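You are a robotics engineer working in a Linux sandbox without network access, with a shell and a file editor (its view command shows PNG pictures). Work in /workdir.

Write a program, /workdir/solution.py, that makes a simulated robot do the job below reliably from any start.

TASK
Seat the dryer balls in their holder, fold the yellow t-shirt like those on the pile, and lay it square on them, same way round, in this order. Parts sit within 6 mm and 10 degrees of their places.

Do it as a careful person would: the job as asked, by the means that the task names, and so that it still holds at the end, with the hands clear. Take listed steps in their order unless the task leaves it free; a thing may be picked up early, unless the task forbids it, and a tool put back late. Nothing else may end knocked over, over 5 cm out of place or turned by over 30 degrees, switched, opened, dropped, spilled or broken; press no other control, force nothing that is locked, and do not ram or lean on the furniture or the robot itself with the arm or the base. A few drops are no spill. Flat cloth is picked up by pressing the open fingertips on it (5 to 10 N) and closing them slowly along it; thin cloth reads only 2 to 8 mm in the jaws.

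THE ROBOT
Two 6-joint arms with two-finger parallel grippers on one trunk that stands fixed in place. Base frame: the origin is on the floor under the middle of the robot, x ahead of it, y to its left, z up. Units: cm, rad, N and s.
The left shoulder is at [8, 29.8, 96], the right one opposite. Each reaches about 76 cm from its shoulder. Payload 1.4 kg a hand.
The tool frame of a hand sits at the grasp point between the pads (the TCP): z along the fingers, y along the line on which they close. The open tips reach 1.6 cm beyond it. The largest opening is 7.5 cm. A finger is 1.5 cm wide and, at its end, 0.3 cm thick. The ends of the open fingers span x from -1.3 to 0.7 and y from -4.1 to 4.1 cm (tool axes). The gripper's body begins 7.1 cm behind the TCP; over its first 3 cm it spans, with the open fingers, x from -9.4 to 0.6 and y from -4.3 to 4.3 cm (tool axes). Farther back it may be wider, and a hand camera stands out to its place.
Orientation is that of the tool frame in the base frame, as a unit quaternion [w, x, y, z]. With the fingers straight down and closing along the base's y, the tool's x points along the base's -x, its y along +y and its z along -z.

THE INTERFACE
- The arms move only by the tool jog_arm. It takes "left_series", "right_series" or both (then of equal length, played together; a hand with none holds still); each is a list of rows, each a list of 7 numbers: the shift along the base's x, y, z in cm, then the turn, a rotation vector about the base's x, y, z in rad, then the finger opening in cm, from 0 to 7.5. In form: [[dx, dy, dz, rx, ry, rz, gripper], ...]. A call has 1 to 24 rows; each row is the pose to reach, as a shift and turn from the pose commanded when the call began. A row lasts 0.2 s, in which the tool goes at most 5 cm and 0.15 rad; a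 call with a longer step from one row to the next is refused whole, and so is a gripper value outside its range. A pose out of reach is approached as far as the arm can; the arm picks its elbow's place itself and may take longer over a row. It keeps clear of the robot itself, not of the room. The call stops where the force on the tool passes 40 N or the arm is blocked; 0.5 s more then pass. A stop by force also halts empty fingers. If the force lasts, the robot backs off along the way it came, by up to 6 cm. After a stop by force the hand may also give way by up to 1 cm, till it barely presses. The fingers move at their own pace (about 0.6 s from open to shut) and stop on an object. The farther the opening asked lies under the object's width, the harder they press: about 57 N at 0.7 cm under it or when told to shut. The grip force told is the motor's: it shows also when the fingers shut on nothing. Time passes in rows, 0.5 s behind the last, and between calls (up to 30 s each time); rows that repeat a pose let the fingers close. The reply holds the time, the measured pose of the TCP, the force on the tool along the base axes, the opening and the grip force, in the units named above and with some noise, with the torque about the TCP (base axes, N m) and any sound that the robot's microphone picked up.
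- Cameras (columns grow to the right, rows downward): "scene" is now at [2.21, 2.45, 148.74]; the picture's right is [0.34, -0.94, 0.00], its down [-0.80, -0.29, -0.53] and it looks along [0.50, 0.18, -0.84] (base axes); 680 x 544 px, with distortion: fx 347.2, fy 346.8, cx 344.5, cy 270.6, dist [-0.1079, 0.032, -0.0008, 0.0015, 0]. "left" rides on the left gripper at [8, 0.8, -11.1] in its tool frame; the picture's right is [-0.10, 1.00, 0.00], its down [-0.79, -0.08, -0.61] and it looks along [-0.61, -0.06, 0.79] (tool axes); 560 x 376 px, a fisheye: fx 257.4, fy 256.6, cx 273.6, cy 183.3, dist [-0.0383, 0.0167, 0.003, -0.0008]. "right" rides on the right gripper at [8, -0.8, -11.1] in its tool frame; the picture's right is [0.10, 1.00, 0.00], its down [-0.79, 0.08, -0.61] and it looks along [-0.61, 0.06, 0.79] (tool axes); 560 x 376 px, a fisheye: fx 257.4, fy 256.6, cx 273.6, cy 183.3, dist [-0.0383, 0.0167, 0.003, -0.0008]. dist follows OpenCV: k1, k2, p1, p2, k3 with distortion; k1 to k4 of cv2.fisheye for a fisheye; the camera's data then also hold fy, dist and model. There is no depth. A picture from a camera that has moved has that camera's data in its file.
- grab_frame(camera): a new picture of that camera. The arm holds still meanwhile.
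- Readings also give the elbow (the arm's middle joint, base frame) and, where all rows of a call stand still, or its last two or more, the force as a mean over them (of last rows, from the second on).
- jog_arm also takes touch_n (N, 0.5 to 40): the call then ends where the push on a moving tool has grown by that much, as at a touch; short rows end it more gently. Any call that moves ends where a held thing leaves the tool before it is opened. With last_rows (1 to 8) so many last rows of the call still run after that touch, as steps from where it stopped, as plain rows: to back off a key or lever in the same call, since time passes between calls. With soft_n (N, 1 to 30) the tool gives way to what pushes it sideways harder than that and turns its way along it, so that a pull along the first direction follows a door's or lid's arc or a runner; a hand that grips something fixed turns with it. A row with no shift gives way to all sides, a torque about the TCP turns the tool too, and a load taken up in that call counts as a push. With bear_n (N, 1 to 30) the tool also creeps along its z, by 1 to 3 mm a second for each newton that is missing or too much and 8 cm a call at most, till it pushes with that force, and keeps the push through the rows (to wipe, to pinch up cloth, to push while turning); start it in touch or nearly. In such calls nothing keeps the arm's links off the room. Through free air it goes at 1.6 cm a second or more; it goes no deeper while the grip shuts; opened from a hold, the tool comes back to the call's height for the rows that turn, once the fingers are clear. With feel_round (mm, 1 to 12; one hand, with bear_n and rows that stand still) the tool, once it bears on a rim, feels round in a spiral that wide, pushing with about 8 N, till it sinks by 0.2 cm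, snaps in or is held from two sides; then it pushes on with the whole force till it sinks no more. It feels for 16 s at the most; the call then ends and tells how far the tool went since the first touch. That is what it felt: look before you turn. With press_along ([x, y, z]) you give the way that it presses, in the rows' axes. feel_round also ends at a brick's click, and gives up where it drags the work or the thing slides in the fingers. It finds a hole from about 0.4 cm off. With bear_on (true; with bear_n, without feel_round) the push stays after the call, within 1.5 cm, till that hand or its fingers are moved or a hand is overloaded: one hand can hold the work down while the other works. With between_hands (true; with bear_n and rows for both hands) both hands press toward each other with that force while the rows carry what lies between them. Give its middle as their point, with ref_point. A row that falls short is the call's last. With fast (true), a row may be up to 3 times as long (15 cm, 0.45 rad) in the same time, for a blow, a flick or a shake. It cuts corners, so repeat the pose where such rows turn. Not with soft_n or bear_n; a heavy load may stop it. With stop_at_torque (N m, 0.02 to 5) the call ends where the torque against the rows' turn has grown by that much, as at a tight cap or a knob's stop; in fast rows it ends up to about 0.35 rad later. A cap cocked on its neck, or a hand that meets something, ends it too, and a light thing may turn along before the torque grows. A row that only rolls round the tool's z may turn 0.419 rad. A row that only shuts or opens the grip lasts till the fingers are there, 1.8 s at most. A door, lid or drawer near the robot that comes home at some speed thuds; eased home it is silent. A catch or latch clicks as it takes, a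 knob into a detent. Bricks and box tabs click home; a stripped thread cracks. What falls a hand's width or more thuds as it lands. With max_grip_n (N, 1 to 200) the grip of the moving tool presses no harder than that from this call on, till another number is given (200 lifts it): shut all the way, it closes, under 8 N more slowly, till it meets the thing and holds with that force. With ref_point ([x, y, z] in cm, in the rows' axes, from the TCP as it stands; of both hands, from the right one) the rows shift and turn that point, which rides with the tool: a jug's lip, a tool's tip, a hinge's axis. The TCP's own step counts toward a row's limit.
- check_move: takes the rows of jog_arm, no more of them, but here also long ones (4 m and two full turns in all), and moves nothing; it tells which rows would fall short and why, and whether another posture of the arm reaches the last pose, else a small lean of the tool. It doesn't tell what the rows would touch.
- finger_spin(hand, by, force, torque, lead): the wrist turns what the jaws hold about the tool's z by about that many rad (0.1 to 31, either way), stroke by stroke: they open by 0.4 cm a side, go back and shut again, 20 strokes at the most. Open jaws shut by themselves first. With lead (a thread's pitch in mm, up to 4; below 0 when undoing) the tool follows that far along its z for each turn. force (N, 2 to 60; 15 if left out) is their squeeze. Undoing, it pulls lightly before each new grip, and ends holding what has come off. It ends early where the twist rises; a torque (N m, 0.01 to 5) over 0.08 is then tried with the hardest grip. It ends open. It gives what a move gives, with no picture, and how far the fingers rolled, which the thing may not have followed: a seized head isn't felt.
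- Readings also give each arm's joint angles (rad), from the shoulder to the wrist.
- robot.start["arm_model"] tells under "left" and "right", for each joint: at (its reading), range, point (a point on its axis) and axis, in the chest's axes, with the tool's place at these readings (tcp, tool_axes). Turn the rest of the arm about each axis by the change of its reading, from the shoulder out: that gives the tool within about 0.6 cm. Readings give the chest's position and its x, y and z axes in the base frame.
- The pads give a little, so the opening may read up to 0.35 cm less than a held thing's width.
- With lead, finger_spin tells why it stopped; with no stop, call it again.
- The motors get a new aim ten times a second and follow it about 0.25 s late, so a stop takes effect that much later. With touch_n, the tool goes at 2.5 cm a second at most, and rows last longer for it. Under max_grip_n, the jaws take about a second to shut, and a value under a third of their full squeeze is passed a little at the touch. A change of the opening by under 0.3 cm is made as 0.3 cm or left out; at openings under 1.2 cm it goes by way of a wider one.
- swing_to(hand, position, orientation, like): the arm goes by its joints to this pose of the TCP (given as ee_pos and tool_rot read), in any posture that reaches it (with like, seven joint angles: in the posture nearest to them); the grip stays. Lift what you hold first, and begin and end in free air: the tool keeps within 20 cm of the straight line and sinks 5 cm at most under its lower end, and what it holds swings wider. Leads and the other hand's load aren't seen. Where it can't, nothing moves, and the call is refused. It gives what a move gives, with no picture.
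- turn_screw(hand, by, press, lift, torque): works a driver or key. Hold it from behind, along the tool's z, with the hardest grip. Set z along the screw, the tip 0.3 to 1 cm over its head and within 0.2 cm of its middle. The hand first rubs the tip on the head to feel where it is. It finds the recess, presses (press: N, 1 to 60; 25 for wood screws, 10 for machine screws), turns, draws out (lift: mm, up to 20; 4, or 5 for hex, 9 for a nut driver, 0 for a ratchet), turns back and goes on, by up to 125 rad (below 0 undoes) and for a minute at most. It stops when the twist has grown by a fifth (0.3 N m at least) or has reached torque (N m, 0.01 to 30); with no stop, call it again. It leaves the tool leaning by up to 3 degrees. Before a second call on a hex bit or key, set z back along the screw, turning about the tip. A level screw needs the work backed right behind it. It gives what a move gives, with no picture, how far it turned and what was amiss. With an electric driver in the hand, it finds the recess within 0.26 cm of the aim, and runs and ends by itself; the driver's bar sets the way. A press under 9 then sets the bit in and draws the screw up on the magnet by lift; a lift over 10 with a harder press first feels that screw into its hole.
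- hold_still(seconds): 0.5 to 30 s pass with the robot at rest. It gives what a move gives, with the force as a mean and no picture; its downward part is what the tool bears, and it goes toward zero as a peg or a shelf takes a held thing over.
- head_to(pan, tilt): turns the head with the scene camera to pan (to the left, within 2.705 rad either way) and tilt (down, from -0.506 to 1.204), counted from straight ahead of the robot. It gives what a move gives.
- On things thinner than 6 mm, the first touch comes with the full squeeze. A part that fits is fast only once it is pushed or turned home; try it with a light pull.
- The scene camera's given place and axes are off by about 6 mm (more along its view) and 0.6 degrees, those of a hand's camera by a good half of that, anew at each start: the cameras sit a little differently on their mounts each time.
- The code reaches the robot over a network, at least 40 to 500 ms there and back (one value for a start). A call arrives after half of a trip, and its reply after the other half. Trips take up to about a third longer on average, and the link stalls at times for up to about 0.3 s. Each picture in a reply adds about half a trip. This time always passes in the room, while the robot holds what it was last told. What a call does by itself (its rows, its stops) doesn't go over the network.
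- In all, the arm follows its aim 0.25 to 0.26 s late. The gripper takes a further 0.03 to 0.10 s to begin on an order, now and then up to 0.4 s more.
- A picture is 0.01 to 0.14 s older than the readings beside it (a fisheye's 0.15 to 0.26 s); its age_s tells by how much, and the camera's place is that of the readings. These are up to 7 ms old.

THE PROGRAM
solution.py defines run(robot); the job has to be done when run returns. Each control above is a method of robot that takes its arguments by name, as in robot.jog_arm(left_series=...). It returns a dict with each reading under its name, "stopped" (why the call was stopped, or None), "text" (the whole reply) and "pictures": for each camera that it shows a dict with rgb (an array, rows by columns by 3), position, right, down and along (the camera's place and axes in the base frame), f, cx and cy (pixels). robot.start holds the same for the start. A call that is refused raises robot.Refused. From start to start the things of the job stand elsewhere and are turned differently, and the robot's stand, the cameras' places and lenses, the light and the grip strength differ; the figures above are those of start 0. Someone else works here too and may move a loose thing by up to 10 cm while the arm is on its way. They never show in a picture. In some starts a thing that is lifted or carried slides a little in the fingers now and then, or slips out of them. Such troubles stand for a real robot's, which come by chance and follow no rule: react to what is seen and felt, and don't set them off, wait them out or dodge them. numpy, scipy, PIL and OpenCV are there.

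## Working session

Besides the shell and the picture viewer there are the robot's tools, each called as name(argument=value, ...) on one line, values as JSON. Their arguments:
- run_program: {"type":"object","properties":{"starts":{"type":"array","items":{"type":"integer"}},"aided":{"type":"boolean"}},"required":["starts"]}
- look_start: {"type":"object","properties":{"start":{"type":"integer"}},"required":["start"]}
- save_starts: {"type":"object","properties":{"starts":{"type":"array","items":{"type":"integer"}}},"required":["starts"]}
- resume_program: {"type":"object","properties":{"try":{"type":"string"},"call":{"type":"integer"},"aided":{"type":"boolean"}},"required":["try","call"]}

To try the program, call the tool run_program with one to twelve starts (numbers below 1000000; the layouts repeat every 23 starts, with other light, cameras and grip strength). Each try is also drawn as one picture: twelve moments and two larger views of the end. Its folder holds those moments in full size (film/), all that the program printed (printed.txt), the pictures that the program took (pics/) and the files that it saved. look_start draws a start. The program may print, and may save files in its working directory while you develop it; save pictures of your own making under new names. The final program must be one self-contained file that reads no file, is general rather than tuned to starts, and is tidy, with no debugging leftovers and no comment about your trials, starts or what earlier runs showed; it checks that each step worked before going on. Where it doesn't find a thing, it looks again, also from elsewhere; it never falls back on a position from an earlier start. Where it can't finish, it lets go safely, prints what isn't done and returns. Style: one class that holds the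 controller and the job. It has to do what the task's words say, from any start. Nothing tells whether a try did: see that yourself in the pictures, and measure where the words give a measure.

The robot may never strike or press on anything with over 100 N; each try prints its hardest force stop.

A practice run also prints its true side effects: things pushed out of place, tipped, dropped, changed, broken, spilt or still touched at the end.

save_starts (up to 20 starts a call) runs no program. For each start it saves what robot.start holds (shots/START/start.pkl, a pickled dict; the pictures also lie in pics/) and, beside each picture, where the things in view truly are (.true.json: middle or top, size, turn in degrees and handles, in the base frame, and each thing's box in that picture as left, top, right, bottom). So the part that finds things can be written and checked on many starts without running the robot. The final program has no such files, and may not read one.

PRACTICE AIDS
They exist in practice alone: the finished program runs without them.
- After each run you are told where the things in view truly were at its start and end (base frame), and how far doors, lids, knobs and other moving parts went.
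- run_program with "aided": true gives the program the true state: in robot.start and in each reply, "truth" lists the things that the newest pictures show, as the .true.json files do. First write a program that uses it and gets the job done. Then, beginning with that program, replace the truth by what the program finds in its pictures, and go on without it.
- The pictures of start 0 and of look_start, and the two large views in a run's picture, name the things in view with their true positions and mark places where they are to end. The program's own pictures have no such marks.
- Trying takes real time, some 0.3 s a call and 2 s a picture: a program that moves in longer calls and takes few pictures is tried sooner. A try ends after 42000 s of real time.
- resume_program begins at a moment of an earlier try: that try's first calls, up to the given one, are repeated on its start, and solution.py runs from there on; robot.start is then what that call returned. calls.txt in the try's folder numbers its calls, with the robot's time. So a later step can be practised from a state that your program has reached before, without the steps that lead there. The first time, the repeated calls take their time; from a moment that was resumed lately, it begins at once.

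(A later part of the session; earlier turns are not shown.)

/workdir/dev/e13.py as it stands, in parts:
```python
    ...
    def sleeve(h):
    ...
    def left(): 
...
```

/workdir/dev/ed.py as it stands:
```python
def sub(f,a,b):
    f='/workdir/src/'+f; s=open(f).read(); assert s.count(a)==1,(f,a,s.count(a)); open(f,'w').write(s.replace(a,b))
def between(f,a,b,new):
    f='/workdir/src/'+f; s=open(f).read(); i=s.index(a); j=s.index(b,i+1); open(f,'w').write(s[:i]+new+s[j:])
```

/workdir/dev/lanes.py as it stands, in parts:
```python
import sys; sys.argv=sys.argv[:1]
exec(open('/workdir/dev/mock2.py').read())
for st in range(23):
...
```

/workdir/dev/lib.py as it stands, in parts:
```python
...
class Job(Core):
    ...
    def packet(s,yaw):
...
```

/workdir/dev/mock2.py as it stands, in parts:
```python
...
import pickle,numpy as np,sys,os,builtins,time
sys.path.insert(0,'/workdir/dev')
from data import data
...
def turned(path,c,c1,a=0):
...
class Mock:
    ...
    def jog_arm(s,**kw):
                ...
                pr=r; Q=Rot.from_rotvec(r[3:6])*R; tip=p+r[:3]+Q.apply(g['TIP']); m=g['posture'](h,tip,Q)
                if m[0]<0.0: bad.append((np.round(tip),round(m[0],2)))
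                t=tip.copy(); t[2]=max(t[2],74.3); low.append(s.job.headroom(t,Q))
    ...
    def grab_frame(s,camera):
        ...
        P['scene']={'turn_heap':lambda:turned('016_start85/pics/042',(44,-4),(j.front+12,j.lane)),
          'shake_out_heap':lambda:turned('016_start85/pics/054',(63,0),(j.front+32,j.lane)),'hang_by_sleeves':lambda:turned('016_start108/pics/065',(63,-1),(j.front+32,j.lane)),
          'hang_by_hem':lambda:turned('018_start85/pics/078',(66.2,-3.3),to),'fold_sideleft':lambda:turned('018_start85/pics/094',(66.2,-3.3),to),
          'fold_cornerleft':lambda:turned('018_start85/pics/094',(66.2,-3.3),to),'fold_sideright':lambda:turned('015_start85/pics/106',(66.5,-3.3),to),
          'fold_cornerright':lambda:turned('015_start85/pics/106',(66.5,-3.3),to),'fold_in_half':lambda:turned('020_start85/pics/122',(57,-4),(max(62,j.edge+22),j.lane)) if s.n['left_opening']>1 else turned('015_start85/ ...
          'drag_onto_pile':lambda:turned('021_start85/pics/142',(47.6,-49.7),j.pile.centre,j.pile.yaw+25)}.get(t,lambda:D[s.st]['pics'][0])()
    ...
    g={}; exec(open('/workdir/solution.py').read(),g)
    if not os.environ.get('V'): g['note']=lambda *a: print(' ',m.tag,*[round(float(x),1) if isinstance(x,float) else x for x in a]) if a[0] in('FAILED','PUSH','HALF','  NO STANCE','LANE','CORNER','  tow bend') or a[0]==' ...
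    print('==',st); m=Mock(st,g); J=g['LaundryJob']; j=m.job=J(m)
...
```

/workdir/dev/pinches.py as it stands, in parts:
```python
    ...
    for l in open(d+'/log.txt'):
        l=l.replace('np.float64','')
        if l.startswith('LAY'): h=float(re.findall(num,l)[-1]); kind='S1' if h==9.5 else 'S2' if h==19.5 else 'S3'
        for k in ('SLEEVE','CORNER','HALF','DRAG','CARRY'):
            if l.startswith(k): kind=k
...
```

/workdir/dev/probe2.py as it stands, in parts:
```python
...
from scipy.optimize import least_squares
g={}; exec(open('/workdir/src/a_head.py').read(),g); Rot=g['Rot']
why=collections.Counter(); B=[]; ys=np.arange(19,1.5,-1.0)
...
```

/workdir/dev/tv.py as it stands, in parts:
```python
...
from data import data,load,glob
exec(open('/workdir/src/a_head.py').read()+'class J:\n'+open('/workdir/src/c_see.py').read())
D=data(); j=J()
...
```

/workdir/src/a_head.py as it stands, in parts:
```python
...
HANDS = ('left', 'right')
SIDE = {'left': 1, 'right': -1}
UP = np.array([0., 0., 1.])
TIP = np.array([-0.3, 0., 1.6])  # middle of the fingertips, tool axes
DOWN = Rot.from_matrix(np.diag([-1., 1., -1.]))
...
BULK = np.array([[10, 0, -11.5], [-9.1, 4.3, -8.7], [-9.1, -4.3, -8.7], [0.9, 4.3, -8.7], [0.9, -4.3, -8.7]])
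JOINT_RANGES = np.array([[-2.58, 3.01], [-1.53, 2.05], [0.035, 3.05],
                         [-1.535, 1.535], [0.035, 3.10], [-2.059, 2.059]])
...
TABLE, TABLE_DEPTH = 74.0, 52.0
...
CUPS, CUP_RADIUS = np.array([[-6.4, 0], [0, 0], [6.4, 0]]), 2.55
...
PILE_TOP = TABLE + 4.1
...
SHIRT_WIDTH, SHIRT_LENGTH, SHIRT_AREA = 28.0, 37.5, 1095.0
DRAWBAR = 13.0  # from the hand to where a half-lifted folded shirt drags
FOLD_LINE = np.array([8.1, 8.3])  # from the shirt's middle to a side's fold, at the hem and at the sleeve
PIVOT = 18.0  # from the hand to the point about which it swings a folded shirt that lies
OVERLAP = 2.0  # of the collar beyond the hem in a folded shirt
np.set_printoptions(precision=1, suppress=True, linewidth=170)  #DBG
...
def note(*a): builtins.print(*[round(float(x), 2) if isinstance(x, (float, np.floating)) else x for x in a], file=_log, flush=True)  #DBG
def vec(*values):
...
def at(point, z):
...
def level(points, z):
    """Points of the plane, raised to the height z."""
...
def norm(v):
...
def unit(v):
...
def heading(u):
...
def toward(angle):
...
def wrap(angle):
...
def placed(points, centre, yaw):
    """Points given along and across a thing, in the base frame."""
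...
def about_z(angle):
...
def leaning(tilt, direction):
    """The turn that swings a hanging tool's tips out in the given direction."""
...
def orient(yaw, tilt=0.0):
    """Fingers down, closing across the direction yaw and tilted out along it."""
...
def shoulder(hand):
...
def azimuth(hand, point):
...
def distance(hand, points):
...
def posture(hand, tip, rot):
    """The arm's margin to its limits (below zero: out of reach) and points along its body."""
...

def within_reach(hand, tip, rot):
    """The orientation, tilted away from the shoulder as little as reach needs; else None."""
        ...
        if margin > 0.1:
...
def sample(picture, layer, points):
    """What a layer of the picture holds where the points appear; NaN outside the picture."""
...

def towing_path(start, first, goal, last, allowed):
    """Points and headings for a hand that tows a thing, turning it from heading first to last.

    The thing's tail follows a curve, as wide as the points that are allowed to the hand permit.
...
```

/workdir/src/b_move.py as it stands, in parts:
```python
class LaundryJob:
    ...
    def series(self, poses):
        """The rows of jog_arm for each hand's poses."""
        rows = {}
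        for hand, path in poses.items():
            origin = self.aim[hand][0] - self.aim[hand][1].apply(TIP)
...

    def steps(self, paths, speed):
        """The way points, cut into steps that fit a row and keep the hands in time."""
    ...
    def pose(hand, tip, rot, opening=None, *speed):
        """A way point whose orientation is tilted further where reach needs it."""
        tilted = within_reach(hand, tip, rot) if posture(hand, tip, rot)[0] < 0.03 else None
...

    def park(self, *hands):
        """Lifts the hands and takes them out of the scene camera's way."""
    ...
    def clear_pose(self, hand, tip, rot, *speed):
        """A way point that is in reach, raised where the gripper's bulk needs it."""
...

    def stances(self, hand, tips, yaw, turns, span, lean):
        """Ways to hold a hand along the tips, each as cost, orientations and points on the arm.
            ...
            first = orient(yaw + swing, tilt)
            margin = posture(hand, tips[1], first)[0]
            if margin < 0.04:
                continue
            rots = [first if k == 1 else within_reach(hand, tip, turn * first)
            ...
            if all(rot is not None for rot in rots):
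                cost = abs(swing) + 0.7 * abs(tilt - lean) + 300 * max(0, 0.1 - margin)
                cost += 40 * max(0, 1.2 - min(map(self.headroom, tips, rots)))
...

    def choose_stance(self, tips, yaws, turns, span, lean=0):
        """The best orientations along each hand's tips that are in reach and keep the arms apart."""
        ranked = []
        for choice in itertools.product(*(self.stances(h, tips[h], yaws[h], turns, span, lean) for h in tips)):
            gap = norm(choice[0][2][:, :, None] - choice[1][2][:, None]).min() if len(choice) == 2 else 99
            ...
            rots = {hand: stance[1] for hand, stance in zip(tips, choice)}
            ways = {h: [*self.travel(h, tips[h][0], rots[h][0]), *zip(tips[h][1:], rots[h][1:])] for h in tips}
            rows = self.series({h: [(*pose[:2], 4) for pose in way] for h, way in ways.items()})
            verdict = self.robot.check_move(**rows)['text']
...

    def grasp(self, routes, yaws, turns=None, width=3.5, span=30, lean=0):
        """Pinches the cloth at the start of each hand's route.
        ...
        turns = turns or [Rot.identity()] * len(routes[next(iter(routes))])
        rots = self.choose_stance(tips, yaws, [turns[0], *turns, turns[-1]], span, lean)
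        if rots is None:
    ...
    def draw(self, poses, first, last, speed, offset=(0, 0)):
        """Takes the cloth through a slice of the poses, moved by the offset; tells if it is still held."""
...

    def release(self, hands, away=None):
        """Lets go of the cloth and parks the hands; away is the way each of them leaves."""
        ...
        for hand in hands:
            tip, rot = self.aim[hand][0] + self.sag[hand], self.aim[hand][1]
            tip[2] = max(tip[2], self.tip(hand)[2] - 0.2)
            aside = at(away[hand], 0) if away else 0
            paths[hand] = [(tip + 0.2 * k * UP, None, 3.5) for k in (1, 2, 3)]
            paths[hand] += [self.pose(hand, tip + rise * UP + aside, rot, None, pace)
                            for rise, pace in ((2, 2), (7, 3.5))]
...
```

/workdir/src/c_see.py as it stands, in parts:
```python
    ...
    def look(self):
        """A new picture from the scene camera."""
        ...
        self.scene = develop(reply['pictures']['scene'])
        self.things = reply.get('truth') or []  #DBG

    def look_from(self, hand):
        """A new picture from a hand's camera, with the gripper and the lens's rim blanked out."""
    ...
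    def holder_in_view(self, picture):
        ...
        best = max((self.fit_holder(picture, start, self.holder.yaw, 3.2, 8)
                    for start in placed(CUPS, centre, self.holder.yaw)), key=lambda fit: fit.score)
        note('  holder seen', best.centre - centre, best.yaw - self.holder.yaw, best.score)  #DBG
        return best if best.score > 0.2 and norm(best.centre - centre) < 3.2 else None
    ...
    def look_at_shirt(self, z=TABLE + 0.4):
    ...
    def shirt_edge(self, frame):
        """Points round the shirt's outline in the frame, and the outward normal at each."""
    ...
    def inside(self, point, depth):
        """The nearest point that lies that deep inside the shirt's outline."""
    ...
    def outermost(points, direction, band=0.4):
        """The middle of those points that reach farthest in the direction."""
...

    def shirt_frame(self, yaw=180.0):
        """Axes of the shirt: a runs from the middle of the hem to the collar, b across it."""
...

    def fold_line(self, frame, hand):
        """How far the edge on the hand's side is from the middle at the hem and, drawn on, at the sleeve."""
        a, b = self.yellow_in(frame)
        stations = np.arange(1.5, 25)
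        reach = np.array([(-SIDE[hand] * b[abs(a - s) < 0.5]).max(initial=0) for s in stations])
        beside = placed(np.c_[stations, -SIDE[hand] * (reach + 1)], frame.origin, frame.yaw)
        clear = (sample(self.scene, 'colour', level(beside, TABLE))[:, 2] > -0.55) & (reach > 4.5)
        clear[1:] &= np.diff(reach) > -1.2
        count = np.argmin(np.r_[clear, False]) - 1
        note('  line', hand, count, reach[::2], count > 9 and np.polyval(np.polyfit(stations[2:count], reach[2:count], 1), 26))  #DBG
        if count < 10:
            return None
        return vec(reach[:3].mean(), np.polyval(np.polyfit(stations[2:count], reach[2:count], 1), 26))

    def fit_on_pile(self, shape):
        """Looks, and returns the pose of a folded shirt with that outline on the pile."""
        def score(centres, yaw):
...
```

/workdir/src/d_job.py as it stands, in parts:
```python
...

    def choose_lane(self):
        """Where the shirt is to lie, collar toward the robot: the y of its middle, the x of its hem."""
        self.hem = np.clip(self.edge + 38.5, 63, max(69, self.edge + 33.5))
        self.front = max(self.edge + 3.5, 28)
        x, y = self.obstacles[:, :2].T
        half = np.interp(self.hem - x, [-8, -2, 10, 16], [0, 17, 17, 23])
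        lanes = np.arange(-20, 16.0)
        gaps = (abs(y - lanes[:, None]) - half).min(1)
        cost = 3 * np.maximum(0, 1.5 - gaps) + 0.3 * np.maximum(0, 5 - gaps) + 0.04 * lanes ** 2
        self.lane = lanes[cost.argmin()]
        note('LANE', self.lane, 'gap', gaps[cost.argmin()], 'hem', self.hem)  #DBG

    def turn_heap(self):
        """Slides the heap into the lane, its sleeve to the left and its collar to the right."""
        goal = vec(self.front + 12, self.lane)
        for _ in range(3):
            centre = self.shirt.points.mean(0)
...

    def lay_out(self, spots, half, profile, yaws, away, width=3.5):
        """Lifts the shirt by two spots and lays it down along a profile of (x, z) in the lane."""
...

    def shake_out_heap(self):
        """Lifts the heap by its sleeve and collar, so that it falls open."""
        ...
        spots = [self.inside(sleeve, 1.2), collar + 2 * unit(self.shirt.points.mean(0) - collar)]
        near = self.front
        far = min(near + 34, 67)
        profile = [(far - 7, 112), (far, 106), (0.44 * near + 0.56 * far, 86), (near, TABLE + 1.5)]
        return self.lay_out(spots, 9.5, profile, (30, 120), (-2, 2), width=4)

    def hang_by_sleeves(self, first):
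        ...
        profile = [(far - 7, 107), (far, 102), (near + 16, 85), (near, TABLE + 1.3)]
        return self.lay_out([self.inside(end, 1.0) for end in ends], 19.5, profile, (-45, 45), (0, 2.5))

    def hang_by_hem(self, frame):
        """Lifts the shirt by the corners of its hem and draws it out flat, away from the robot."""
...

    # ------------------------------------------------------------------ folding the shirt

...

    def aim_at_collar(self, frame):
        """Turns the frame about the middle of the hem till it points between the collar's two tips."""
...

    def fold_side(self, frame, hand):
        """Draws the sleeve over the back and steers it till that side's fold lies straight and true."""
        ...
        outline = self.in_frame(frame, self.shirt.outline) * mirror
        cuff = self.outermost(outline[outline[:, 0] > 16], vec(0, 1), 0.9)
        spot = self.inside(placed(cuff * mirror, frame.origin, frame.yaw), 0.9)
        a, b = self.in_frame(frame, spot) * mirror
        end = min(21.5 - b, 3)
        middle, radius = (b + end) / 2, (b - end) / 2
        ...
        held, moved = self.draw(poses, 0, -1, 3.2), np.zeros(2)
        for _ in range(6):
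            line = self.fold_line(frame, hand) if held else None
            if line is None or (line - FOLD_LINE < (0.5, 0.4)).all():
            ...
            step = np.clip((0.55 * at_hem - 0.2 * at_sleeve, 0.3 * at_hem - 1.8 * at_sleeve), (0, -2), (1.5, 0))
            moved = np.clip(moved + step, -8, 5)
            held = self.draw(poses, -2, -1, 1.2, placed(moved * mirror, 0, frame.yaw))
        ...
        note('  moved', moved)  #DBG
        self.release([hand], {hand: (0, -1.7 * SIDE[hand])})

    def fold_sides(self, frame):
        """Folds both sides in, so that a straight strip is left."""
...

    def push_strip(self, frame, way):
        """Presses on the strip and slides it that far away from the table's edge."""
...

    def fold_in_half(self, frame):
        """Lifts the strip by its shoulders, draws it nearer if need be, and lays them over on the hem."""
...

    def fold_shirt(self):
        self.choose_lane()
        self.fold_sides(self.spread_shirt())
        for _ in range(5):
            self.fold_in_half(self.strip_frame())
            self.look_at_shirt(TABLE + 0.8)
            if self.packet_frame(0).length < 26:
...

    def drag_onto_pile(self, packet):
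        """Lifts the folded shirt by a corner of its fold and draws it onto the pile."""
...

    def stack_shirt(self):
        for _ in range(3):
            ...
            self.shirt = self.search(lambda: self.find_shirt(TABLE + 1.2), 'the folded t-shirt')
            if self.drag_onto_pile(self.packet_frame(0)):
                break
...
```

```bash
cd /workdir; cp -r src src_v2; cat > dev/e17.py <<'E'
import sys; sys.path.insert(0,'/workdir/dev')
from ed import sub, between
sub('a_head.py',"JOINT_RANGES = np","""# Spheres round a hand that must keep off the trunk's upper corner and the upper arm.
HAND_SPHERES = np.array([[-2.8, 0, -3], [8.5, 0, -13.4], [-4.4, 0, -8.1]])
HAND_RADII, TRUNK_CORNER, UPPER_ARM = (7.9, 4.2, 9.5), (14.3, 41, 84.3), (10.3, 30)
JOINT_RANGES = np""")
sub('a_head.py',"DRAWBAR = 13.0  # from the hand to where a half-lifted folded shirt drags\n","")
sub('a_head.py',"PIVOT = 18.0  # from the hand to the point about which it swings a folded shirt that lies\n","")
sub('a_head.py',"def within_reach(hand, tip, rot):",'''def trunk_gap(tip, rot):
    """How far a hand stays from the robot's trunk and upper arms."""
    centres = abs(tip + rot.apply(HAND_SPHERES))
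    gaps = np.minimum(norm(np.maximum(centres - TRUNK_CORNER, 0)), norm(centres[:, :2] - UPPER_ARM))
    return np.min(gaps - HAND_RADII)


def within_reach(hand, tip, rot):''')
s=open('/workdir/src/a_head.py').read(); open('/workdir/src/a_head.py','w').write(s[:s.index('\n\ndef towing_path')])
between('b_move.py',"        rows = {}\n","    def steps",'''        rows = {hand + '_series': [] for hand in poses}
        for hand, path in poses.items():
            origin, turn = self.aim[hand][0] - self.aim[hand][1].apply(TIP), np.zeros(3)
            for tip, rot, grip in path:
                short = (rot * self.aim[hand][1].inv()).as_rotvec()
                turn = min(short, short - 2 * np.pi * unit(short), key=lambda way: norm(way - turn))
                rows[hand + '_series'].append(np.r_[tip - rot.apply(TIP) - origin, turn, grip].tolist())
        return rows

''')
between('b_move.py','''        """A way point whose orientation is tilted''',"    def park",'''        """A way point that is tilted further where reach needs it, and clear of the trunk."""
        tilted = within_reach(hand, tip, rot) if posture(hand, tip, rot)[0] < 0.03 else None
        rot = rot if tilted is None else tilted
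        return (tip + vec(max(0, 1.3 - trunk_gap(tip, rot)), 0, 0), rot, opening, *speed)

    def travel(self, hand, tip, rot, opening=None, start=None):
        """Way points round the shoulder to a pose in the air, which keep the wrist off its stop."""
        first, last = (vec(azimuth(hand, point), distance(hand, point), point[2],
                           *(about_z(-azimuth(hand, point)) * turned * DOWN.inv()).as_rotvec())
                       for point, turned, *_ in (start or self.aim[hand], (tip, rot)))
        points = []
        for angle, radius, z, *turn in first + np.outer([1 / 3, 2 / 3], last - first):
            between = at(shoulder(hand)[:2] + max(radius, 24) * toward(angle), max(z, min(max(first[2], last[2]), 90)))
            points.append(self.pose(hand, between, about_z(angle) * Rot.from_rotvec(turn) * DOWN))
        return points + [self.pose(hand, tip, rot, opening)]

''')
sub('b_move.py',"            if margin < 0.04:\n","            if margin < 0.04 or trunk_gap(tips[1], first) < 1:\n")
sub('b_move.py',"""            ways = {h: [*self.travel(h, tips[h][0], rots[h][0]), *zip(tips[h][1:], rots[h][1:])] for h in tips}
""","""            ways = {h: self.travel(h, tips[h][0], rots[h][0])
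                    + [self.pose(h, *pose) for pose in zip(tips[h][1:], rots[h][1:])] for h in tips}
""")
sub('b_move.py',"def stances(self, hand, tips, yaw, turns, span, lean):","def stances(self, hand, tips, yaw, turns, span):")
sub('b_move.py',"0.7 * abs(tilt - lean)","1.2 * tilt")
sub('b_move.py',"def choose_stance(self, tips, yaws, turns, span, lean=0):","def choose_stance(self, tips, yaws, turns, span):")
sub('b_move.py',"turns, span, lean) for h in tips","turns, span) for h in tips")
sub('b_move.py',"width=3.5, span=30, lean=0):","width=3.5, span=30):")
sub('b_move.py',"turns[-1]], span, lean)","turns[-1]], span)")
# seeing
sub('c_see.py',"""for start in placed(CUPS, centre, self.holder.yaw)), key=lambda fit: fit.score)""","""for start in placed(CUPS, centre, self.holder.yaw)),
                   key=lambda fit: fit.score - 0.03 * norm(fit.centre - centre))""")
sub('c_see.py',"""        self.things = reply.get('truth') or []  #DBG
""","""        self.things = reply.get('truth') or []  #DBG
        if time.time() - self.t0 > 5200: raise RuntimeError('time')  #DBG
""")
sub('c_see.py',"    def shirt_frame(self, yaw=180.0):",'''    def axis_frame(self):
        """Axes of a shirt that lies straight: a runs from the middle of the hem to that of the collar."""
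        frame = SimpleNamespace(origin=self.shirt.points.mean(0), yaw=180.0)
        for _ in range(2):
            outline = self.in_frame(frame, self.shirt.outline)
            sides = [(outline[side * outline[:, 1] > 2], side) for side in (1, -1)]
            hem = np.mean([self.outermost(half, vec(-1, 0.7 * side), 0.3) for half, side in sides], 0)
            neck = np.mean([self.outermost(half, vec(1, 0.2 * side), 0.3) for half, side in sides], 0)
            frame.origin, frame.yaw = placed(hem, frame.origin, frame.yaw), frame.yaw + heading(neck - hem)
        a, b = self.in_frame(frame, self.shirt.points).T
        frame.origin = placed((self.hem_line(a, b), 0), frame.origin, frame.yaw)
        frame.length = a.max() - 0.2 - self.hem_line(a, b)
        note('  axis', frame.origin, frame.yaw, 'L', frame.length, [(a, round(float(self.side_edge(frame, 'left', a - 1, a + 1)), 1), round(float(self.side_edge(frame, 'right', a - 1, a + 1)), 1)) for a in (2, 8, 14, 20, 26, 31)])  #DBG
        return frame

    @staticmethod
    def hem_line(a, b):
        """Where the middle of the hem lies among points of the shirt."""
        middle = a[abs(b) < 4]
        return np.percentile(middle, 0.5) - 0.15 if len(middle) else 0.0

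    def shirt_frame(self, yaw=180.0):''')
between('c_see.py',"    def fold_line","    def fit_on_pile",'''    def fold_line(self, frame, hand):
        """How far the edge on the hand's side is from the middle near the hem and, drawn on, at the sleeve."""
        a, b = self.yellow_in(frame)
        stations = self.hem_line(a, b) + np.arange(1.5, 25)
        reach = np.array([(-SIDE[hand] * b[abs(a - s) < 0.5]).max(initial=0) for s in stations])
        beside = placed(np.c_[stations, -SIDE[hand] * (reach + 1)], frame.origin, frame.yaw)
        clear = (sample(self.scene, 'colour', level(beside, TABLE))[:, 2] > -0.55) & (reach > 4.5)
        clear[5:] &= np.diff(reach[4:]) > -1.2
        count = np.argmin(np.r_[clear, False]) - 1
        note('  line', hand, count, 'hem', stations[0] - 1.5, reach[::2])  #DBG
        if count < 10:
            return None
        slope = np.clip(np.polyfit(stations[count - 8:count], reach[count - 8:count], 1)[0], -0.3, 0)
        return vec(reach[:8].mean(), reach[count - 4:count].mean() + slope * (27 - count))

''')
# job
between('d_job.py',"    def choose_lane","    def turn_heap",'''    def choose_lane(self):
        """Where the shirt is to lie, collar toward the robot: the y of its middle, the x of its hem."""
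        x, y = self.obstacles[:, :2].T

        def cost(place):
            lane, hem = place
            gap = (abs(y - lane) - np.interp(hem - x, [-8, -2, 10, 16], [0, 17, 17, 23])).min()
            reach = np.hypot(hem - 9, 26 + abs(lane))
            return (3 * max(0, 1.5 - gap) + 0.3 * max(0, 5 - gap) + 0.04 * lane ** 2 + 6 * max(0, reach - 71.5)
                    + 2 * max(0, self.edge + 41 - hem) + max(0, 66 - hem) + 0.2 * hem)

        self.lane, self.hem = min(itertools.product(np.arange(-20, 16.0), np.arange(62, 76.0)), key=cost)
        self.front = max(self.edge + 3.5, 28)
        note('LANE', self.lane, 'gap', (abs(y - self.lane) - np.interp(self.hem - x, [-8, -2, 10, 16], [0, 17, 17, 23])).min(), 'hem', self.hem, 'edge', self.edge, 'reach', np.hypot(self.hem - 9, 26 + abs(self.lane)))  #DBG

''')
between('d_job.py',"    def lay_out","    def shake_out_heap",'''    def lay_out(self, spots, half, profile, yaws, width=3.5):
        """Lifts the shirt by two spots and lays it down along a profile of (x, z) in the lane.

        Returns the hands' poses if they still hold it at the end.
        """
        routes = {}
        for hand, spot in zip(HANDS, spots):
            y = self.lane + SIDE[hand] * half
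            routes[hand] = [at(spot, TABLE), at(spot, TABLE + 10)] + [vec(x, y, z) for x, z in profile]
        note('LAY', spots, half)  #DBG
        poses = self.grasp(routes, dict(zip(HANDS, yaws)), width=width, span=60)
        if poses and not self.draw(poses, 0, None, 4.6):
            self.release(HANDS)
            return None
        return poses

''')
sub('d_job.py',"""        return self.lay_out(spots, 9.5, profile, (30, 120), (-2, 2), width=4)
""","""        poses = self.lay_out(spots, 9.5, profile, (30, 120), width=4)
        if poses:
            self.release(HANDS, (-2, 2))
        return bool(poses)
""")
sub('d_job.py',"""        near = self.front
        far = min(near + 29, 67)""","""        near = max(self.edge - 0.5, 26)
        far = min(near + 29, 67)""")
sub('d_job.py',"""        return self.lay_out([self.inside(end, 1.0) for end in ends], 19.5, profile, (-45, 45), (0, 2.5))
""","""        poses = self.lay_out([self.inside(end, 1.0) for end in ends], 19.5, profile, (-45, 45))
        if poses:
            self.release(HANDS, (0, 2.5))
        return bool(poses)
""")
between('d_job.py',"    def hang_by_hem","    # ------------------------------------------------------------------ folding",'''    def hang_by_hem(self):
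        """Lifts the shirt by the corners of its hem, draws it out flat and turns these corners in."""
        frame = self.shirt_frame()
        outline = self.shirt.outline[self.in_frame(frame, self.shirt.outline)[:, 0] < 9]
        spots = [self.inside(self.outermost(outline, toward(frame.yaw + 180 + 45 * side), 0.2), 1.1)
                 for side in (1, -1)]
        near = max(self.hem - 44, 20)
        profile = [(near + 2, 114), (near, 104 if near < self.edge - 2 else 110),
                   (self.hem - 30, 96), (self.hem - 14, 84), (self.hem - 1, TABLE + 1.3)]
        half = min(norm(spots[0] - spots[1]) / 2 + 0.2, SHIRT_WIDTH / 2 - 0.7)
        poses = self.lay_out(spots, half, profile, (-75, 75))
        for hand, path in (poses or {}).items():
            tip, rot = path[-1]
            arc = [(tip + vec(-back, -SIDE[hand] * inward, rise), rot)
                   for back, inward, rise in ((0.4, 1.3, 2.4), (1.4, 4.6, 3.6), (2.4, 7.8, 2.6), (2.8, 9.2, 1))]
            self.draw({hand: arc}, 0, None, 2)
            self.look()  #DBG
            self.release([hand], (0.5, -1))
        return bool(poses)

    def spread_shirt(self):
        """Brings the shirt from its heap to lying flat in the lane."""
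        last = None
        for _ in range(10):
            self.look_at_shirt()
            if self.shirt.area < 0.4 * SHIRT_AREA:
                last = 'heap' if self.shake_out_heap() else None
            elif last == 'sleeves':
                last = 'hem' if self.hang_by_hem() else last
            elif last == 'hem' and self.shirt.area > 0.8 * SHIRT_AREA and self.axis_frame().length > SHIRT_LENGTH - 2.5:
                return
            else:
                last = 'sleeves' if self.hang_by_sleeves(first=last == 'heap') else last
        raise RuntimeError('the t-shirt does not come to lie flat')

''')
between('d_job.py',"    def aim_at_collar","    def fold_side(","")
sub('d_job.py',"end = min(21.5 - b, 3)","end = min(19.5 - b, 3)")
sub('d_job.py',"self.release([hand], {hand: (0, -1.7 * SIDE[hand])})","self.release([hand], (0, -1.7))")
sub('d_job.py',"moved = np.clip(moved + step, -8, 5)","moved = np.clip(moved + step, -5, 4.5)")
sub('d_job.py',"        for _ in range(6):\n            line","        for _ in range(5):\n            line")
between('d_job.py',"    def fold_sides","    def push_strip",'''    def fold_sides(self):
        """Folds both sides in, so that a straight strip is left."""
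        for hand in HANDS:
            for attempt in range(4):
                frame = self.axis_frame()
                if self.side_edge(frame, hand, 18, 32) < FOLD_LINE[1] + 4:
                    break
                if attempt == 3:
                    raise RuntimeError('a sleeve of the t-shirt does not fold in')
                self.fold_side(frame, hand)
                self.look_at_shirt()

    def shoulder_spots(self, frame):
        """Where to pinch the strip on either side of its collar, as a and b."""
        a, b = self.in_frame(frame, self.shirt.points).T
        return {hand: vec(a[abs(b + 6.1 * SIDE[hand]) < 0.5].max(initial=0) - 1.0, -6.1 * SIDE[hand]) for hand in HANDS}

''')
between('d_job.py',"    def fold_in_half","    def fold_shirt",'''    def take_shoulders(self, routes, yaw):
        """Pinches the strip with one upright hand after the other, each leaning out to make room."""
        poses = {}
        for hand, route in routes.items():
            inward = yaw + 90 * SIDE[hand]
            turns = [Rot.identity()] + [leaning(28, inward)] * (len(route) - 1)
            for _ in range(2):
                held = self.grasp({hand: route}, {hand: wrap(inward)}, turns, width=3.2, span=0)
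                if held:
                    break
            else:
                self.release(poses)
                return None
            if not poses:
                self.draw({hand: [(at(self.tip(hand), TABLE + 3), orient(inward, 48))]}, 0, None, 2)
            poses.update(held)
        return poses

    def fold_in_half(self, frame):
        """Lifts the strip by its shoulders, draws it nearer, and lays them over on the hem."""
        grips = self.shoulder_spots(frame)
        nearest = placed(list(grips.values()), frame.origin, frame.yaw)[:, 0].min()
        if nearest < self.edge + 2.2:
            return self.push_strip(frame, self.edge + 3.7 - nearest)
        pull = max(0, min(frame.origin[0] - 57, nearest - 23, frame.origin[0] - self.edge - 23))
        routes = {}
        for hand, (start, b) in grips.items():
            end, taut = pull + frame.length - start - OVERLAP, b + 0.6 * np.sign(b)
            centre, radius = (start + pull + end) / 2, (start + pull - end) / 2
            route = [(start, b, 0), (start + min(pull, 1.5) - 0.5, taut, 4), (start + pull - 2.2, taut, 8)]
            route += [(centre + radius * toward(t)[0], taut, 0.8 + 0.85 * radius * toward(t)[1])
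                      for t in (60, 90, 120, 150)] + [(end, taut, 2.6)]
            routes[hand] = [at(placed(point[:2], frame.origin, frame.yaw), TABLE + point[2]) for point in route]
        note('HALF', frame.length, 'pull', pull, grips)  #DBG
        poses = self.take_shoulders(routes, frame.yaw)
        if poses is None:
            return None
        if self.draw(poses, 0, 2, 3.5):
            a, b = self.yellow_in(frame)
            hem = self.hem_line(a, b)
            corners = np.percentile(b[a < hem + 4], (1, 99))
            note('  hem', hem - pull, corners)  #DBG
            offset = np.clip((hem - pull, corners.mean()), -3, 3)
            self.draw(poses, 2, None, 3.5, placed(offset, 0, frame.yaw))
            self.look()  #DBG
        return self.release(HANDS, (2, 0))

''')
sub('d_job.py',"""        self.fold_sides(self.spread_shirt())
        for _ in range(5):
            self.fold_in_half(self.strip_frame())""","""        self.spread_shirt()
        self.fold_sides()
        for _ in range(4):
            self.fold_in_half(self.axis_frame())""")
between('d_job.py',"    def drag_onto_pile","    def stack_shirt",'''    def carry_to_pile(self, packet):
        """Lifts the folded shirt by the middle of its fold and lays it on the pile, collar first."""
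        pile, hand = self.pile, 'right'
        a, b = self.in_frame(packet, self.shirt.points).T
        grip = a[abs(b) < 1].min() + 1.1
        lifting = [(grip, 0), (grip + 1.5, 8), (grip + 6, 17), (grip + 9, 27)]
        laying = [(grip + 20, 23), (grip + 19, 20), (grip + 15, 16.5), (grip + 8, 11), (grip + 3.5, 5),
                  (grip + 1.3, 2.6), (grip + 0.9, 1.6)]
        route = [at(placed((a, 0), packet.origin, packet.yaw), TABLE + z) for a, z in lifting]
        route += [at(placed((a, 0), pile.centre, pile.yaw), PILE_TOP + z) for a, z in laying]
        turns = [Rot.identity()] * len(lifting) + [about_z(pile.yaw - packet.yaw)] * len(laying)
        across = min(-90, 90, key=lambda turn: max(abs(packet.yaw + turn - azimuth(hand, route[0])),
                                                   abs(pile.yaw + turn - azimuth(hand, route[-1]))))
        shape = self.shirt_edge(packet)
        note('CARRY', route[0], route[-1], 'turn', pile.yaw - packet.yaw, across)  #DBG
        poses = self.grasp({hand: route}, {hand: packet.yaw + across}, turns, width=4, span=45)
        if poses is None:
            return False
        for k in (-7, -6, -4, -3):  #DBG
            self.draw(poses, 0, k, 3); self.look(); poses = {'right': poses['right'][k:]}  #DBG
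        held, moved = self.draw(poses, 0, -1, 3), np.zeros(2)
        for _ in range(4):
            if not held:
                break
            seen = self.fit_on_pile(shape)
            short, aside = placed(seen.centre - pile.centre, 0, -pile.yaw)
            swing = 11 * np.radians(wrap(seen.yaw - pile.yaw)) - 0.5 * aside
            note('  watch', short, aside, wrap(seen.yaw - pile.yaw), seen.score, 'swing', swing)  #DBG
            if short < 0.5 and abs(swing) < 0.5:
                break
            moved += placed((-np.clip(short, 0, 2.5), np.clip(swing, -2, 2)), 0, pile.yaw)
            held = self.draw(poses, -2, -1, 1.5, moved)
        held = held and self.draw(poses, -1, None, 1.5, moved)
        self.release([hand])
        return held

''')
sub('d_job.py',"self.drag_onto_pile(","self.carry_to_pile(")
between('b_move.py',"    def release(","            tip, rot = self.aim",'''    def release(self, hands, away=(0, 0)):
        """Lets go of the cloth and parks the hands, which leave by a way ahead and outward."""
        paths = {}
        for hand in hands:
''')
sub('b_move.py',"aside = at(away[hand], 0) if away else 0","aside = vec(away[0], SIDE[hand] * away[1], 0)")
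E
python3 dev/e17.py && python3 build.py && python3 - <<'E'
s=open('/workdir/dev/mock2.py').read()
s=s.replace('drag_onto_pile','carry_to_pile').replace("'  tow bend')","'CARRY')")
s=s.replace("                if m[0]<0.0: bad","                if g['trunk_gap'](tip,Q)<0.5: bad.append((np.round(tip),round(g['trunk_gap'](tip,Q),1),'TRUNK'))\n                if m[0]<0.0: bad")
open('/workdir/dev/mock2.py','w').write(s)
E
(python3 dev/mock2.py 0 1 2 3 4 5 6 7 8 9 10 11 > /tmp/m1 2>&1 &  python3 dev/mock2.py 12 13 14 15 16 17 18 19 20 21 22 > /tmp/m2 2>&1; wait); cat /tmp/m1 /tmp/m2 | sed 's/np.float64//g; s/array//g; s/  */ /g' | cut -c1-150
```

```text
== 0
 LANE 9.0 gap -4.5 hem 71.0 edge 31.8 reach 71.2
 hang_by_hem stance [(-75, 10, 38), (30, 36, 54)] gap 25.3 cost 317.5
 LOW hang_by_hem right 0.4
 fold_in_half HALF 37.4 pull 13.6 {'left': ([35.6, -6.1]), 'right': ([35.6, 6.1])}
 carry_to_pile CARRY [46.2 7.7 74. ] [ 51.5 -18.4 79.7] turn -28.2 90
Done.
266.8 cpu 4
== 1
 LANE -12.0 gap 2.3 hem 67.0 edge 26.4 reach 69.3
 hang_by_hem stance [(-90, 20, 45), (75, 0, 27)] gap 22.1 cost 45.0
 fold_in_half HALF 37.4 pull 9.6 {'left': ([35.6, -6.1]), 'right': ([35.6, 6.1])}
 fold_in_half stance [(-85, 0, 42)] gap 99 cost 60.7
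 LOW fold_in_half left 0.7
 carry_to_pile CARRY [ 46.2 -13.3 74. ] [ 43.1 -71.6 79.7] turn 32.5 -90
Done.
271.3 cpu 4
== 2
 LANE -11.0 gap 1.3 hem 70.0 edge 31.2 reach 71.3
 hang_by_hem stance [(-75, 28, 55), (75, 28, 42)] gap 29.5 cost 90.8
 fold_in_half HALF 37.4 pull 12.6 {'left': ([35.6, -6.1]), 'right': ([35.6, 6.1])}
 carry_to_pile CARRY [ 46.2 -12.3 74. ] [ 55. -53.7 79.7] turn -12.5 90
Done.
273.1 cpu 5
== 3
 LANE -7.0 gap 2.1 hem 72.0 edge 30.4 reach 71.1
 hang_by_hem stance [(-75, 28, 56), (75, 28, 48)] gap 29.5 cost 109.6
 LOW hang_by_hem left 0.4
 LOW hang_by_hem left 0.4
 LOW hang_by_hem left 0.4
 LOW hang_by_hem left -1.4
 fold_in_half HALF 37.4 pull 14.6 {'left': ([35.6, -6.1]), 'right': ([35.6, 6.1])}
 carry_to_pile CARRY [46.2 -8.3 74. ] [ 41.5 -53.1 79.7] turn -10.2 -90
Done.
273.2 cpu 4
== 4
 LANE -16.0 gap 2.0 hem 66.0 edge 22.8 reach 70.8
 fold_in_half HALF 37.4 pull 8.6 {'left': ([35.6, -6.1]), 'right': ([35.6, 6.1])}
 carry_to_pile CARRY [ 46.2 -17.3 74. ] [ 44. -60.1 79.7] turn 33.2 -90
Done.
266.5 cpu 4
== 5
 LANE -4.0 gap 1.4 hem 74.0 edge 32.4 reach 71.6
 hang_by_hem stance [(-30, 20, 59), (45, 28, 52)] gap 27.0 cost 242.3
 LOW hang_by_hem right -0.0
 fold_in_half HALF 37.4 pull 16.6 {'left': ([35.6, -6.1]), 'right': ([35.6, 6.1])}
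 carry_to_pile CARRY [46.2 -5.3 74. ] [ 56. -37.7 79.7] turn -23.8 90
Done.
269.9 cpu 4
== 6
 LANE -5.0 gap 2.1 hem 68.0 edge 26.8 reach 66.6
 fold_in_half HALF 37.4 pull 10.6 {'left': ([35.6, -6.1]), 'right': ([35.6, 6.1])}
 carry_to_pile CARRY [46.2 -6.3 74. ] [ 47.5 -51.1 79.7] turn 6.2 -90
Done.
265.2 cpu 4
== 7
 LANE -1.0 gap 5.5 hem 66.0 edge 20.8 reach 63.1
 fold_in_half HALF 37.4 pull 8.6 {'left': ([35.6, -6.1]), 'right': ([35.6, 6.1])}
 carry_to_pile CARRY [46.2 -2.3 74. ] [ 35.2 -53.8 79.7] turn -2.0 -90
Done.
265.6 cpu 4
== 8
 LANE -17.0 gap -0.4 hem 66.0 edge 26.4 reach 71.4
 fold_in_half HALF 37.4 pull 8.6 {'left': ([35.6, -6.1]), 'right': ([35.6, 6.1])}
 carry_to_pile CARRY [ 46.2 -18.3 74. ] [ 33.8 -65.6 79.7] turn -8.8 -90
Done.
269.3 cpu 4
== 9
 LANE -9.0 gap 1.5 hem 67.0 edge 36.2 reach 67.7
 turn_heap stance [(30, 10, 10), (120, 28, 28)] gap 17.8 cost 54.7
 hang_by_hem stance [(-30, 36, 45), (30, 28, 34)] gap 28.6 cost 174.3
 LOW hang_by_hem left 0.3
 fold_in_half PUSH right [ 49.9 -10.1 74. ] 7.3 18.0
 carry_to_pile CARRY [ 46.2 -10.3 74. ] [ 48.3 -45.1 79.7] turn 25.0 -90
Done.
242.3 cpu 4
== 10
 LANE 11.0 gap 2.2 hem 66.0 edge 22.2 reach 68.0
 fold_in_half HALF 37.4 pull 8.6 {'left': ([35.6, -6.1]), 'right': ([35.6, 6.1])}
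 carry_to_pile CARRY [46.2 9.7 74. ] [ 34.7 -23.2 79.7] turn -21.5 90
Done.
263.0 cpu 4
== 11
 LANE -6.0 gap 2.4 hem 66.0 edge 20.2 reach 65.4
 fold_in_half HALF 37.4 pull 8.6 {'left': ([35.6, -6.1]), 'right': ([35.6, 6.1])}
 carry_to_pile CARRY [46.2 -7.3 74. ] [ 31. -47.5 79.7] turn -11.8 -90
Done.
265.4 cpu 4
== 12
 LANE -13.0 gap -7.1 hem 68.0 edge 27.0 reach 70.7
 hang_by_hem stance [(-60, 20, 53), (75, 10, 32)] gap 24.1 cost 81.1
 LOW hang_by_hem left -1.4
 LOW hang_by_hem left -0.6
 fold_in_half HALF 37.4 pull 10.6 {'left': ([35.6, -6.1]), 'right': ([35.6, 6.1])}
 fold_in_half stance [(-85, 0, 47)] gap 99 cost 119.6
 LOW fold_in_half left 0.7
 carry_to_pile CARRY [ 46.2 -14.3 74. ] [ 38.2 -44. 79.7] turn 19.0 -90
Done.
265.8 cpu 4
== 13
 LANE -4.0 gap 3.0 hem 69.0 edge 27.8 reach 67.1
 fold_in_half HALF 37.4 pull 11.6 {'left': ([35.6, -6.1]), 'right': ([35.6, 6.1])}
 carry_to_pile CARRY [46.2 -5.3 74. ] [ 46.3 -40.9 79.7] turn -6.5 90
Done.
268.9 cpu 5
== 14
 LANE 4.0 gap 1.6 hem 73.0 edge 31.6 reach 70.7
 hang_by_hem stance [(-75, 20, 48), (60, 28, 57)] gap 27.5 cost 124.8
 fold_in_half HALF 37.4 pull 15.6 {'left': ([35.6, -6.1]), 'right': ([35.6, 6.1])}
 carry_to_pile CARRY [46.2 2.7 74. ] [ 39.6 -33.9 79.7] turn 11.5 90
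 UNREACH carry_to_pile right 2 (([ 42., -39., 81.]), (-0.04))
 UNREACH carry_to_pile right 2 (([ 42., -41., 81.]), (-0.09))
 UNREACH carry_to_pile right 2 (([ 42., -41., 80.]), (-0.09))
 UNREACH carry_to_pile right 6 (([ 42., -41., 80.]), (-0.09))
 UNREACH carry_to_pile right 1 (([ 42., -41., 87.]), (-0.09))
Done.
264.3 cpu 4
== 15
 LANE -5.0 gap 1.5 hem 73.0 edge 31.8 reach 71.1
 hang_by_hem stance [(-30, 20, 56), (75, 28, 51)] gap 27.6 cost 180.7
 fold_in_half HALF 37.4 pull 15.6 {'left': ([35.6, -6.1]), 'right': ([35.6, 6.1])}
 carry_to_pile CARRY [46.2 -6.3 74. ] [ 53.5 -56.8 79.7] turn 10.0 -90
Done.
270.5 cpu 4
== 16
 LANE -4.0 gap 2.8 hem 68.0 edge 26.6 reach 66.2
 fold_in_half HALF 37.4 pull 10.6 {'left': ([35.6, -6.1]), 'right': ([35.6, 6.1])}
 carry_to_pile CARRY [46.2 -5.3 74. ] [ 39.8 -46.2 79.7] turn -30.5 90
Done.
269.4 cpu 5
== 17
 LANE -3.0 gap 5.1 hem 68.0 edge 26.4 reach 65.7
 fold_in_half HALF 37.4 pull 10.6 {'left': ([35.6, -6.1]), 'right': ([35.6, 6.1])}
 carry_to_pile CARRY [46.2 -4.3 74. ] [ 31.8 -58.7 79.7] turn -1.2 -90
Done.
269.6 cpu 4
== 18
 LANE -8.0 gap -0.7 hem 66.0 edge 21.2 reach 66.4
 fold_in_half HALF 37.4 pull 8.6 {'left': ([35.6, -6.1]), 'right': ([35.6, 6.1])}
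 carry_to_pile CARRY [46.2 -9.3 74. ] [ 42.3 -39.3 79.7] turn -4.2 90
Done.
264.3 cpu 5
== 19
 LANE 0.0 gap 5.3 hem 72.0 edge 31.0 reach 68.2
 hang_by_hem stance [(-75, 20, 49), (75, 28, 52)] gap 27.7 cost 70.2
 LOW hang_by_hem right 0.6
 fold_in_half HALF 37.4 pull 14.6 {'left': ([35.6, -6.1]), 'right': ([35.6, 6.1])}
 carry_to_pile CARRY [46.2 -1.3 74. ] [ 47.1 -39.5 79.7] turn 10.8 90
 UNREACH carry_to_pile right 1 (([ 49., -43., 81.]), (-0.01))
 UNREACH carry_to_pile right 2 (([ 49., -45., 81.]), (-0.05))
 UNREACH carry_to_pile right 2 (([ 50., -47., 81.]), (-0.09))
 UNREACH carry_to_pile right 2 (([ 49., -47., 80.]), (-0.1))
 UNREACH carry_to_pile right 6 (([ 49., -47., 80.]), (-0.1))
 UNREACH carry_to_pile right 1 (([ 49., -47., 87.]), (-0.1))
Done.
267.4 cpu 5
== 20
 LANE -2.0 gap 4.4 hem 66.0 edge 22.2 reach 63.5
 fold_in_half HALF 37.4 pull 8.6 {'left': ([35.6, -6.1]), 'right': ([35.6, 6.1])}
 carry_to_pile CARRY [46.2 -3.3 74. ] [ 41.6 -58.6 79.7] turn 20.5 -90
Done.
263.6 cpu 4
== 21
 LANE -9.0 gap 1.2 hem 71.0 edge 30.8 reach 71.2
 hang_by_hem stance [(-75, 28, 57), (75, 28, 45)] gap 29.5 cost 109.6
 LOW hang_by_hem left 0.4
 LOW hang_by_hem left 0.4
 LOW hang_by_hem left 0.4
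 LOW hang_by_hem left -1.4
 fold_in_half HALF 37.4 pull 13.6 {'left': ([35.6, -6.1]), 'right': ([35.6, 6.1])}
 carry_to_pile CARRY [ 46.2 -10.3 74. ] [ 45.1 -52. 79.7] turn -6.5 -90
Done.
274.6 cpu 4
== 22
 LANE -11.0 gap 1.7 hem 70.0 edge 32.0 reach 71.3
 hang_by_hem stance [(-60, 28, 55), (75, 28, 42)] gap 29.3 cost 141.1
 LOW hang_by_hem left 0.4
 LOW hang_by_hem left 0.4
 LOW hang_by_hem left 0.4
 LOW hang_by_hem left -1.4
 fold_in_half HALF 37.4 pull 12.6 {'left': ([35.6, -6.1]), 'right': ([35.6, 6.1])}
 carry_to_pile CARRY [ 46.2 -12.3 74. ] [ 43.3 -53.7 79.7] turn 17.5 -90
Done.
265.0 cpu 4
```

```bash
cd /workdir; python3 - <<'E'
import sys; sys.path.insert(0,'/workdir/dev')
from ed import sub, between
s=open('src/d_job.py').read().replace('[-8, -2, 10, 16], [0, 17, 17, 23]','[-8, -2, 16.5, 20], [0, 17, 17, 23]'); open('src/d_job.py','w').write(s)
sub('d_job.py',"return (3 * max(0, 1.5 - gap)","return (4 * max(0, 1.0 - gap)")
sub('d_job.py',"""        cuff = self.outermost(outline[outline[:, 0] > 16], vec(0, 1), 0.9)
""","""        free = norm(self.shirt.outline[:, None] - self.obstacles[:, :2]).min(1) > 2.2
        cuff = self.outermost(outline[free & (outline[:, 0] > 16)], vec(0, 1), 0.9)
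""")
sub('b_move.py',"""            margin = posture(hand, tips[1], first)[0]
            if margin < 0.04 or trunk_gap(tips[1], first) < 1:""","""            if posture(hand, tips[1], first)[0] < 0.04 or trunk_gap(tips[1], first) < 1:""")
sub('b_move.py',"""                cost = abs(swing) + 1.2 * tilt + 300 * max(0, 0.1 - margin)
                cost += 40 * max(0, 1.2 - min(map(self.headroom, tips, rots)))
                found.append((cost, rots, np.array([posture(hand, *pose)[1] for pose in zip(tips, rots)])))
""","""                margins, bodies = zip(*(posture(hand, *pose) for pose in zip(tips, rots)))
                low = np.maximum(0, 1.2 - vec(*map(self.headroom, tips, rots)))
                cost = abs(swing) + 1.2 * tilt + 300 * max(0, 0.1 - min(margins)) + 40 * low[1] + 12 * low.max()
                found.append((cost, rots, np.array(bodies)))
""")
sub('b_move.py',"""            paths[hand] += [self.pose(hand, tip + rise * UP + aside, rot, None, pace)""","""            paths[hand] += [self.clear_pose(hand, tip + rise * UP + aside, rot, pace)""")
s=open('dev/mock2.py').read().replace("turned('016_start108/pics/065',(63,-1),(j.front+32,j.lane))","turned('030_start255/pics/200',(56.4,-11),(max(j.edge-.5,26)+21.5,j.lane))").replace("turned('020_start85/pics/122',(57,-4),(max(62,j.edge+22),j.lane))","turned('030_start255/pics/271',(59.5,-13.5),(max(57,j.edge+23),j.lane))").replace("'HALF',","").replace(",'CARRY')",")")
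open('dev/mock2.py','w').write(s)
E
cat > dev/mockall.sh <<'E'
cd /workdir; python3 build.py; (python3 dev/mock2.py 0 1 2 3 4 5 6 7 8 9 10 11 > /tmp/m1 2>&1 &  python3 dev/mock2.py 12 13 14 15 16 17 18 19 20 21 22 > /tmp/m2 2>&1; wait); cat /tmp/m1 /tmp/m2 | sed 's/np.float64//g; s/array//g; s/  */ /g' | cut -c1-150 | grep -v -E '^Done|cpu' | tr '\n' ';' | sed 's/==/\n/g'
E
bash dev/mockall.sh
```

```text
 0; LANE 7.0 gap -1.7 hem 70.0 edge 31.8 reach 69.4;
 1; LANE -10.0 gap 1.5 hem 68.0 edge 26.4 reach 69.1;
 2; LANE -11.0 gap 1.3 hem 70.0 edge 31.2 reach 71.3;
 3; LANE -4.0 gap 2.2 hem 72.0 edge 30.4 reach 69.8; UNREACH carry_to_pile right 2 (([ 42., -60., 81.]), (-0.04)); UNREACH carry_to_pile right 2 (([ 41., -60., 80.]), (-0.04)); UNREACH carry_to_pile right 6 (([ 41., -60., 80.]), (-0.04)); UNREACH carry_to_pile right 1 (([ 41., -60., 87.]), (-0.04));
 4; LANE -15.0 gap 1.0 hem 66.0 edge 22.8 reach 70.2;
 5; LANE -4.0 gap 1.4 hem 74.0 edge 32.4 reach 71.6;
 6; LANE -4.0 gap 1.1 hem 68.0 edge 26.8 reach 66.2;
 7; LANE -1.0 gap 5.7 hem 66.0 edge 20.8 reach 63.1;
 8; LANE -18.0 gap 0.6 hem 65.0 edge 26.4 reach 71.2;
 9; LANE -8.0 gap 1.4 hem 72.0 edge 36.2 reach 71.6; turn_heap stance [(30, 10, 10), (120, 28, 28)] gap 17.8 cost 48.2; hang_by_hem stance [(-75, 28, 56), (75, 10, 41)] gap 26.1 cost 82.7; LOW hang_by_hem left 0.6; fold_in_half PUSH right [54.9 -9.1 74. ] 2.3 21.0;
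 10; LANE 10.0 gap 1.2 hem 66.0 edge 22.2 reach 67.4;
 11; LANE -4.0 gap 4.0 hem 66.0 edge 20.2 reach 64.4; UNREACH carry_to_pile right 1 (([ 30., -51., 81.]), (-0.01)); UNREACH carry_to_pile right 2 (([ 30., -53., 81.]), (-0.06)); UNREACH carry_to_pile right 2 (([ 30., -55., 81.]), (-0.12)); UNREACH carry_to_pile right 2 (([ 29., -55., 80.]), (-0.12)); UNREACH carry_to_pile right 6 (([ 29., -55., 80.]), (-0.12)); UNREACH carry_to_pile right 2 (([ 29., -55., 87.]), (-0.12));
 12; LANE -14.0 gap -6.1 hem 67.0 edge 27.0 reach 70.5; LOW hang_by_hem left -0.6; LOW hang_by_hem left -1.5; fold_in_half stance [(-85, 10, 51)] gap 99 cost 61.9; LOW fold_in_half left -2.0;
 13; LANE -4.0 gap 3.9 hem 69.0 edge 27.8 reach 67.1;
 14; LANE 4.0 gap 2.3 hem 73.0 edge 31.6 reach 70.7; UNREACH carry_to_pile right 2 (([ 42., -42., 81.]), (-0.02)); UNREACH carry_to_pile right 2 (([ 41., -42., 80.]), (-0.03)); UNREACH carry_to_pile right 6 (([ 41., -42., 80.]), (-0.03)); UNREACH carry_to_pile right 1 (([ 41., -42., 87.]), (-0.03));
 15; LANE -5.0 gap 1.6 hem 73.0 edge 31.8 reach 71.1;
 16; LANE -4.0 gap 2.8 hem 68.0 edge 26.6 reach 66.2;
 17; LANE -3.0 gap 5.2 hem 68.0 edge 26.4 reach 65.7;
 18; LANE -6.0 gap 0.7 hem 62.0 edge 21.2 reach 61.9;
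 19; LANE 0.0 gap 5.8 hem 72.0 edge 31.0 reach 68.2; UNREACH carry_to_pile right 1 (([ 49., -44., 81.]), (-0.02)); UNREACH carry_to_pile right 2 (([ 49., -46., 81.]), (-0.06)); UNREACH carry_to_pile right 2 (([ 49., -46., 80.]), (-0.06)); UNREACH carry_to_pile right 6 (([ 49., -46., 80.]), (-0.06)); UNREACH carry_to_pile right 1 (([ 49., -46., 87.]), (-0.06));
 20; LANE -1.0 gap 5.3 hem 66.0 edge 22.2 reach 63.1;
 21; LANE -7.0 gap 1.7 hem 72.0 edge 30.8 reach 71.1; LOW hang_by_hem left 0.7;
 22; LANE -10.0 gap 0.7 hem 71.0 edge 32.0 reach 71.7;
```

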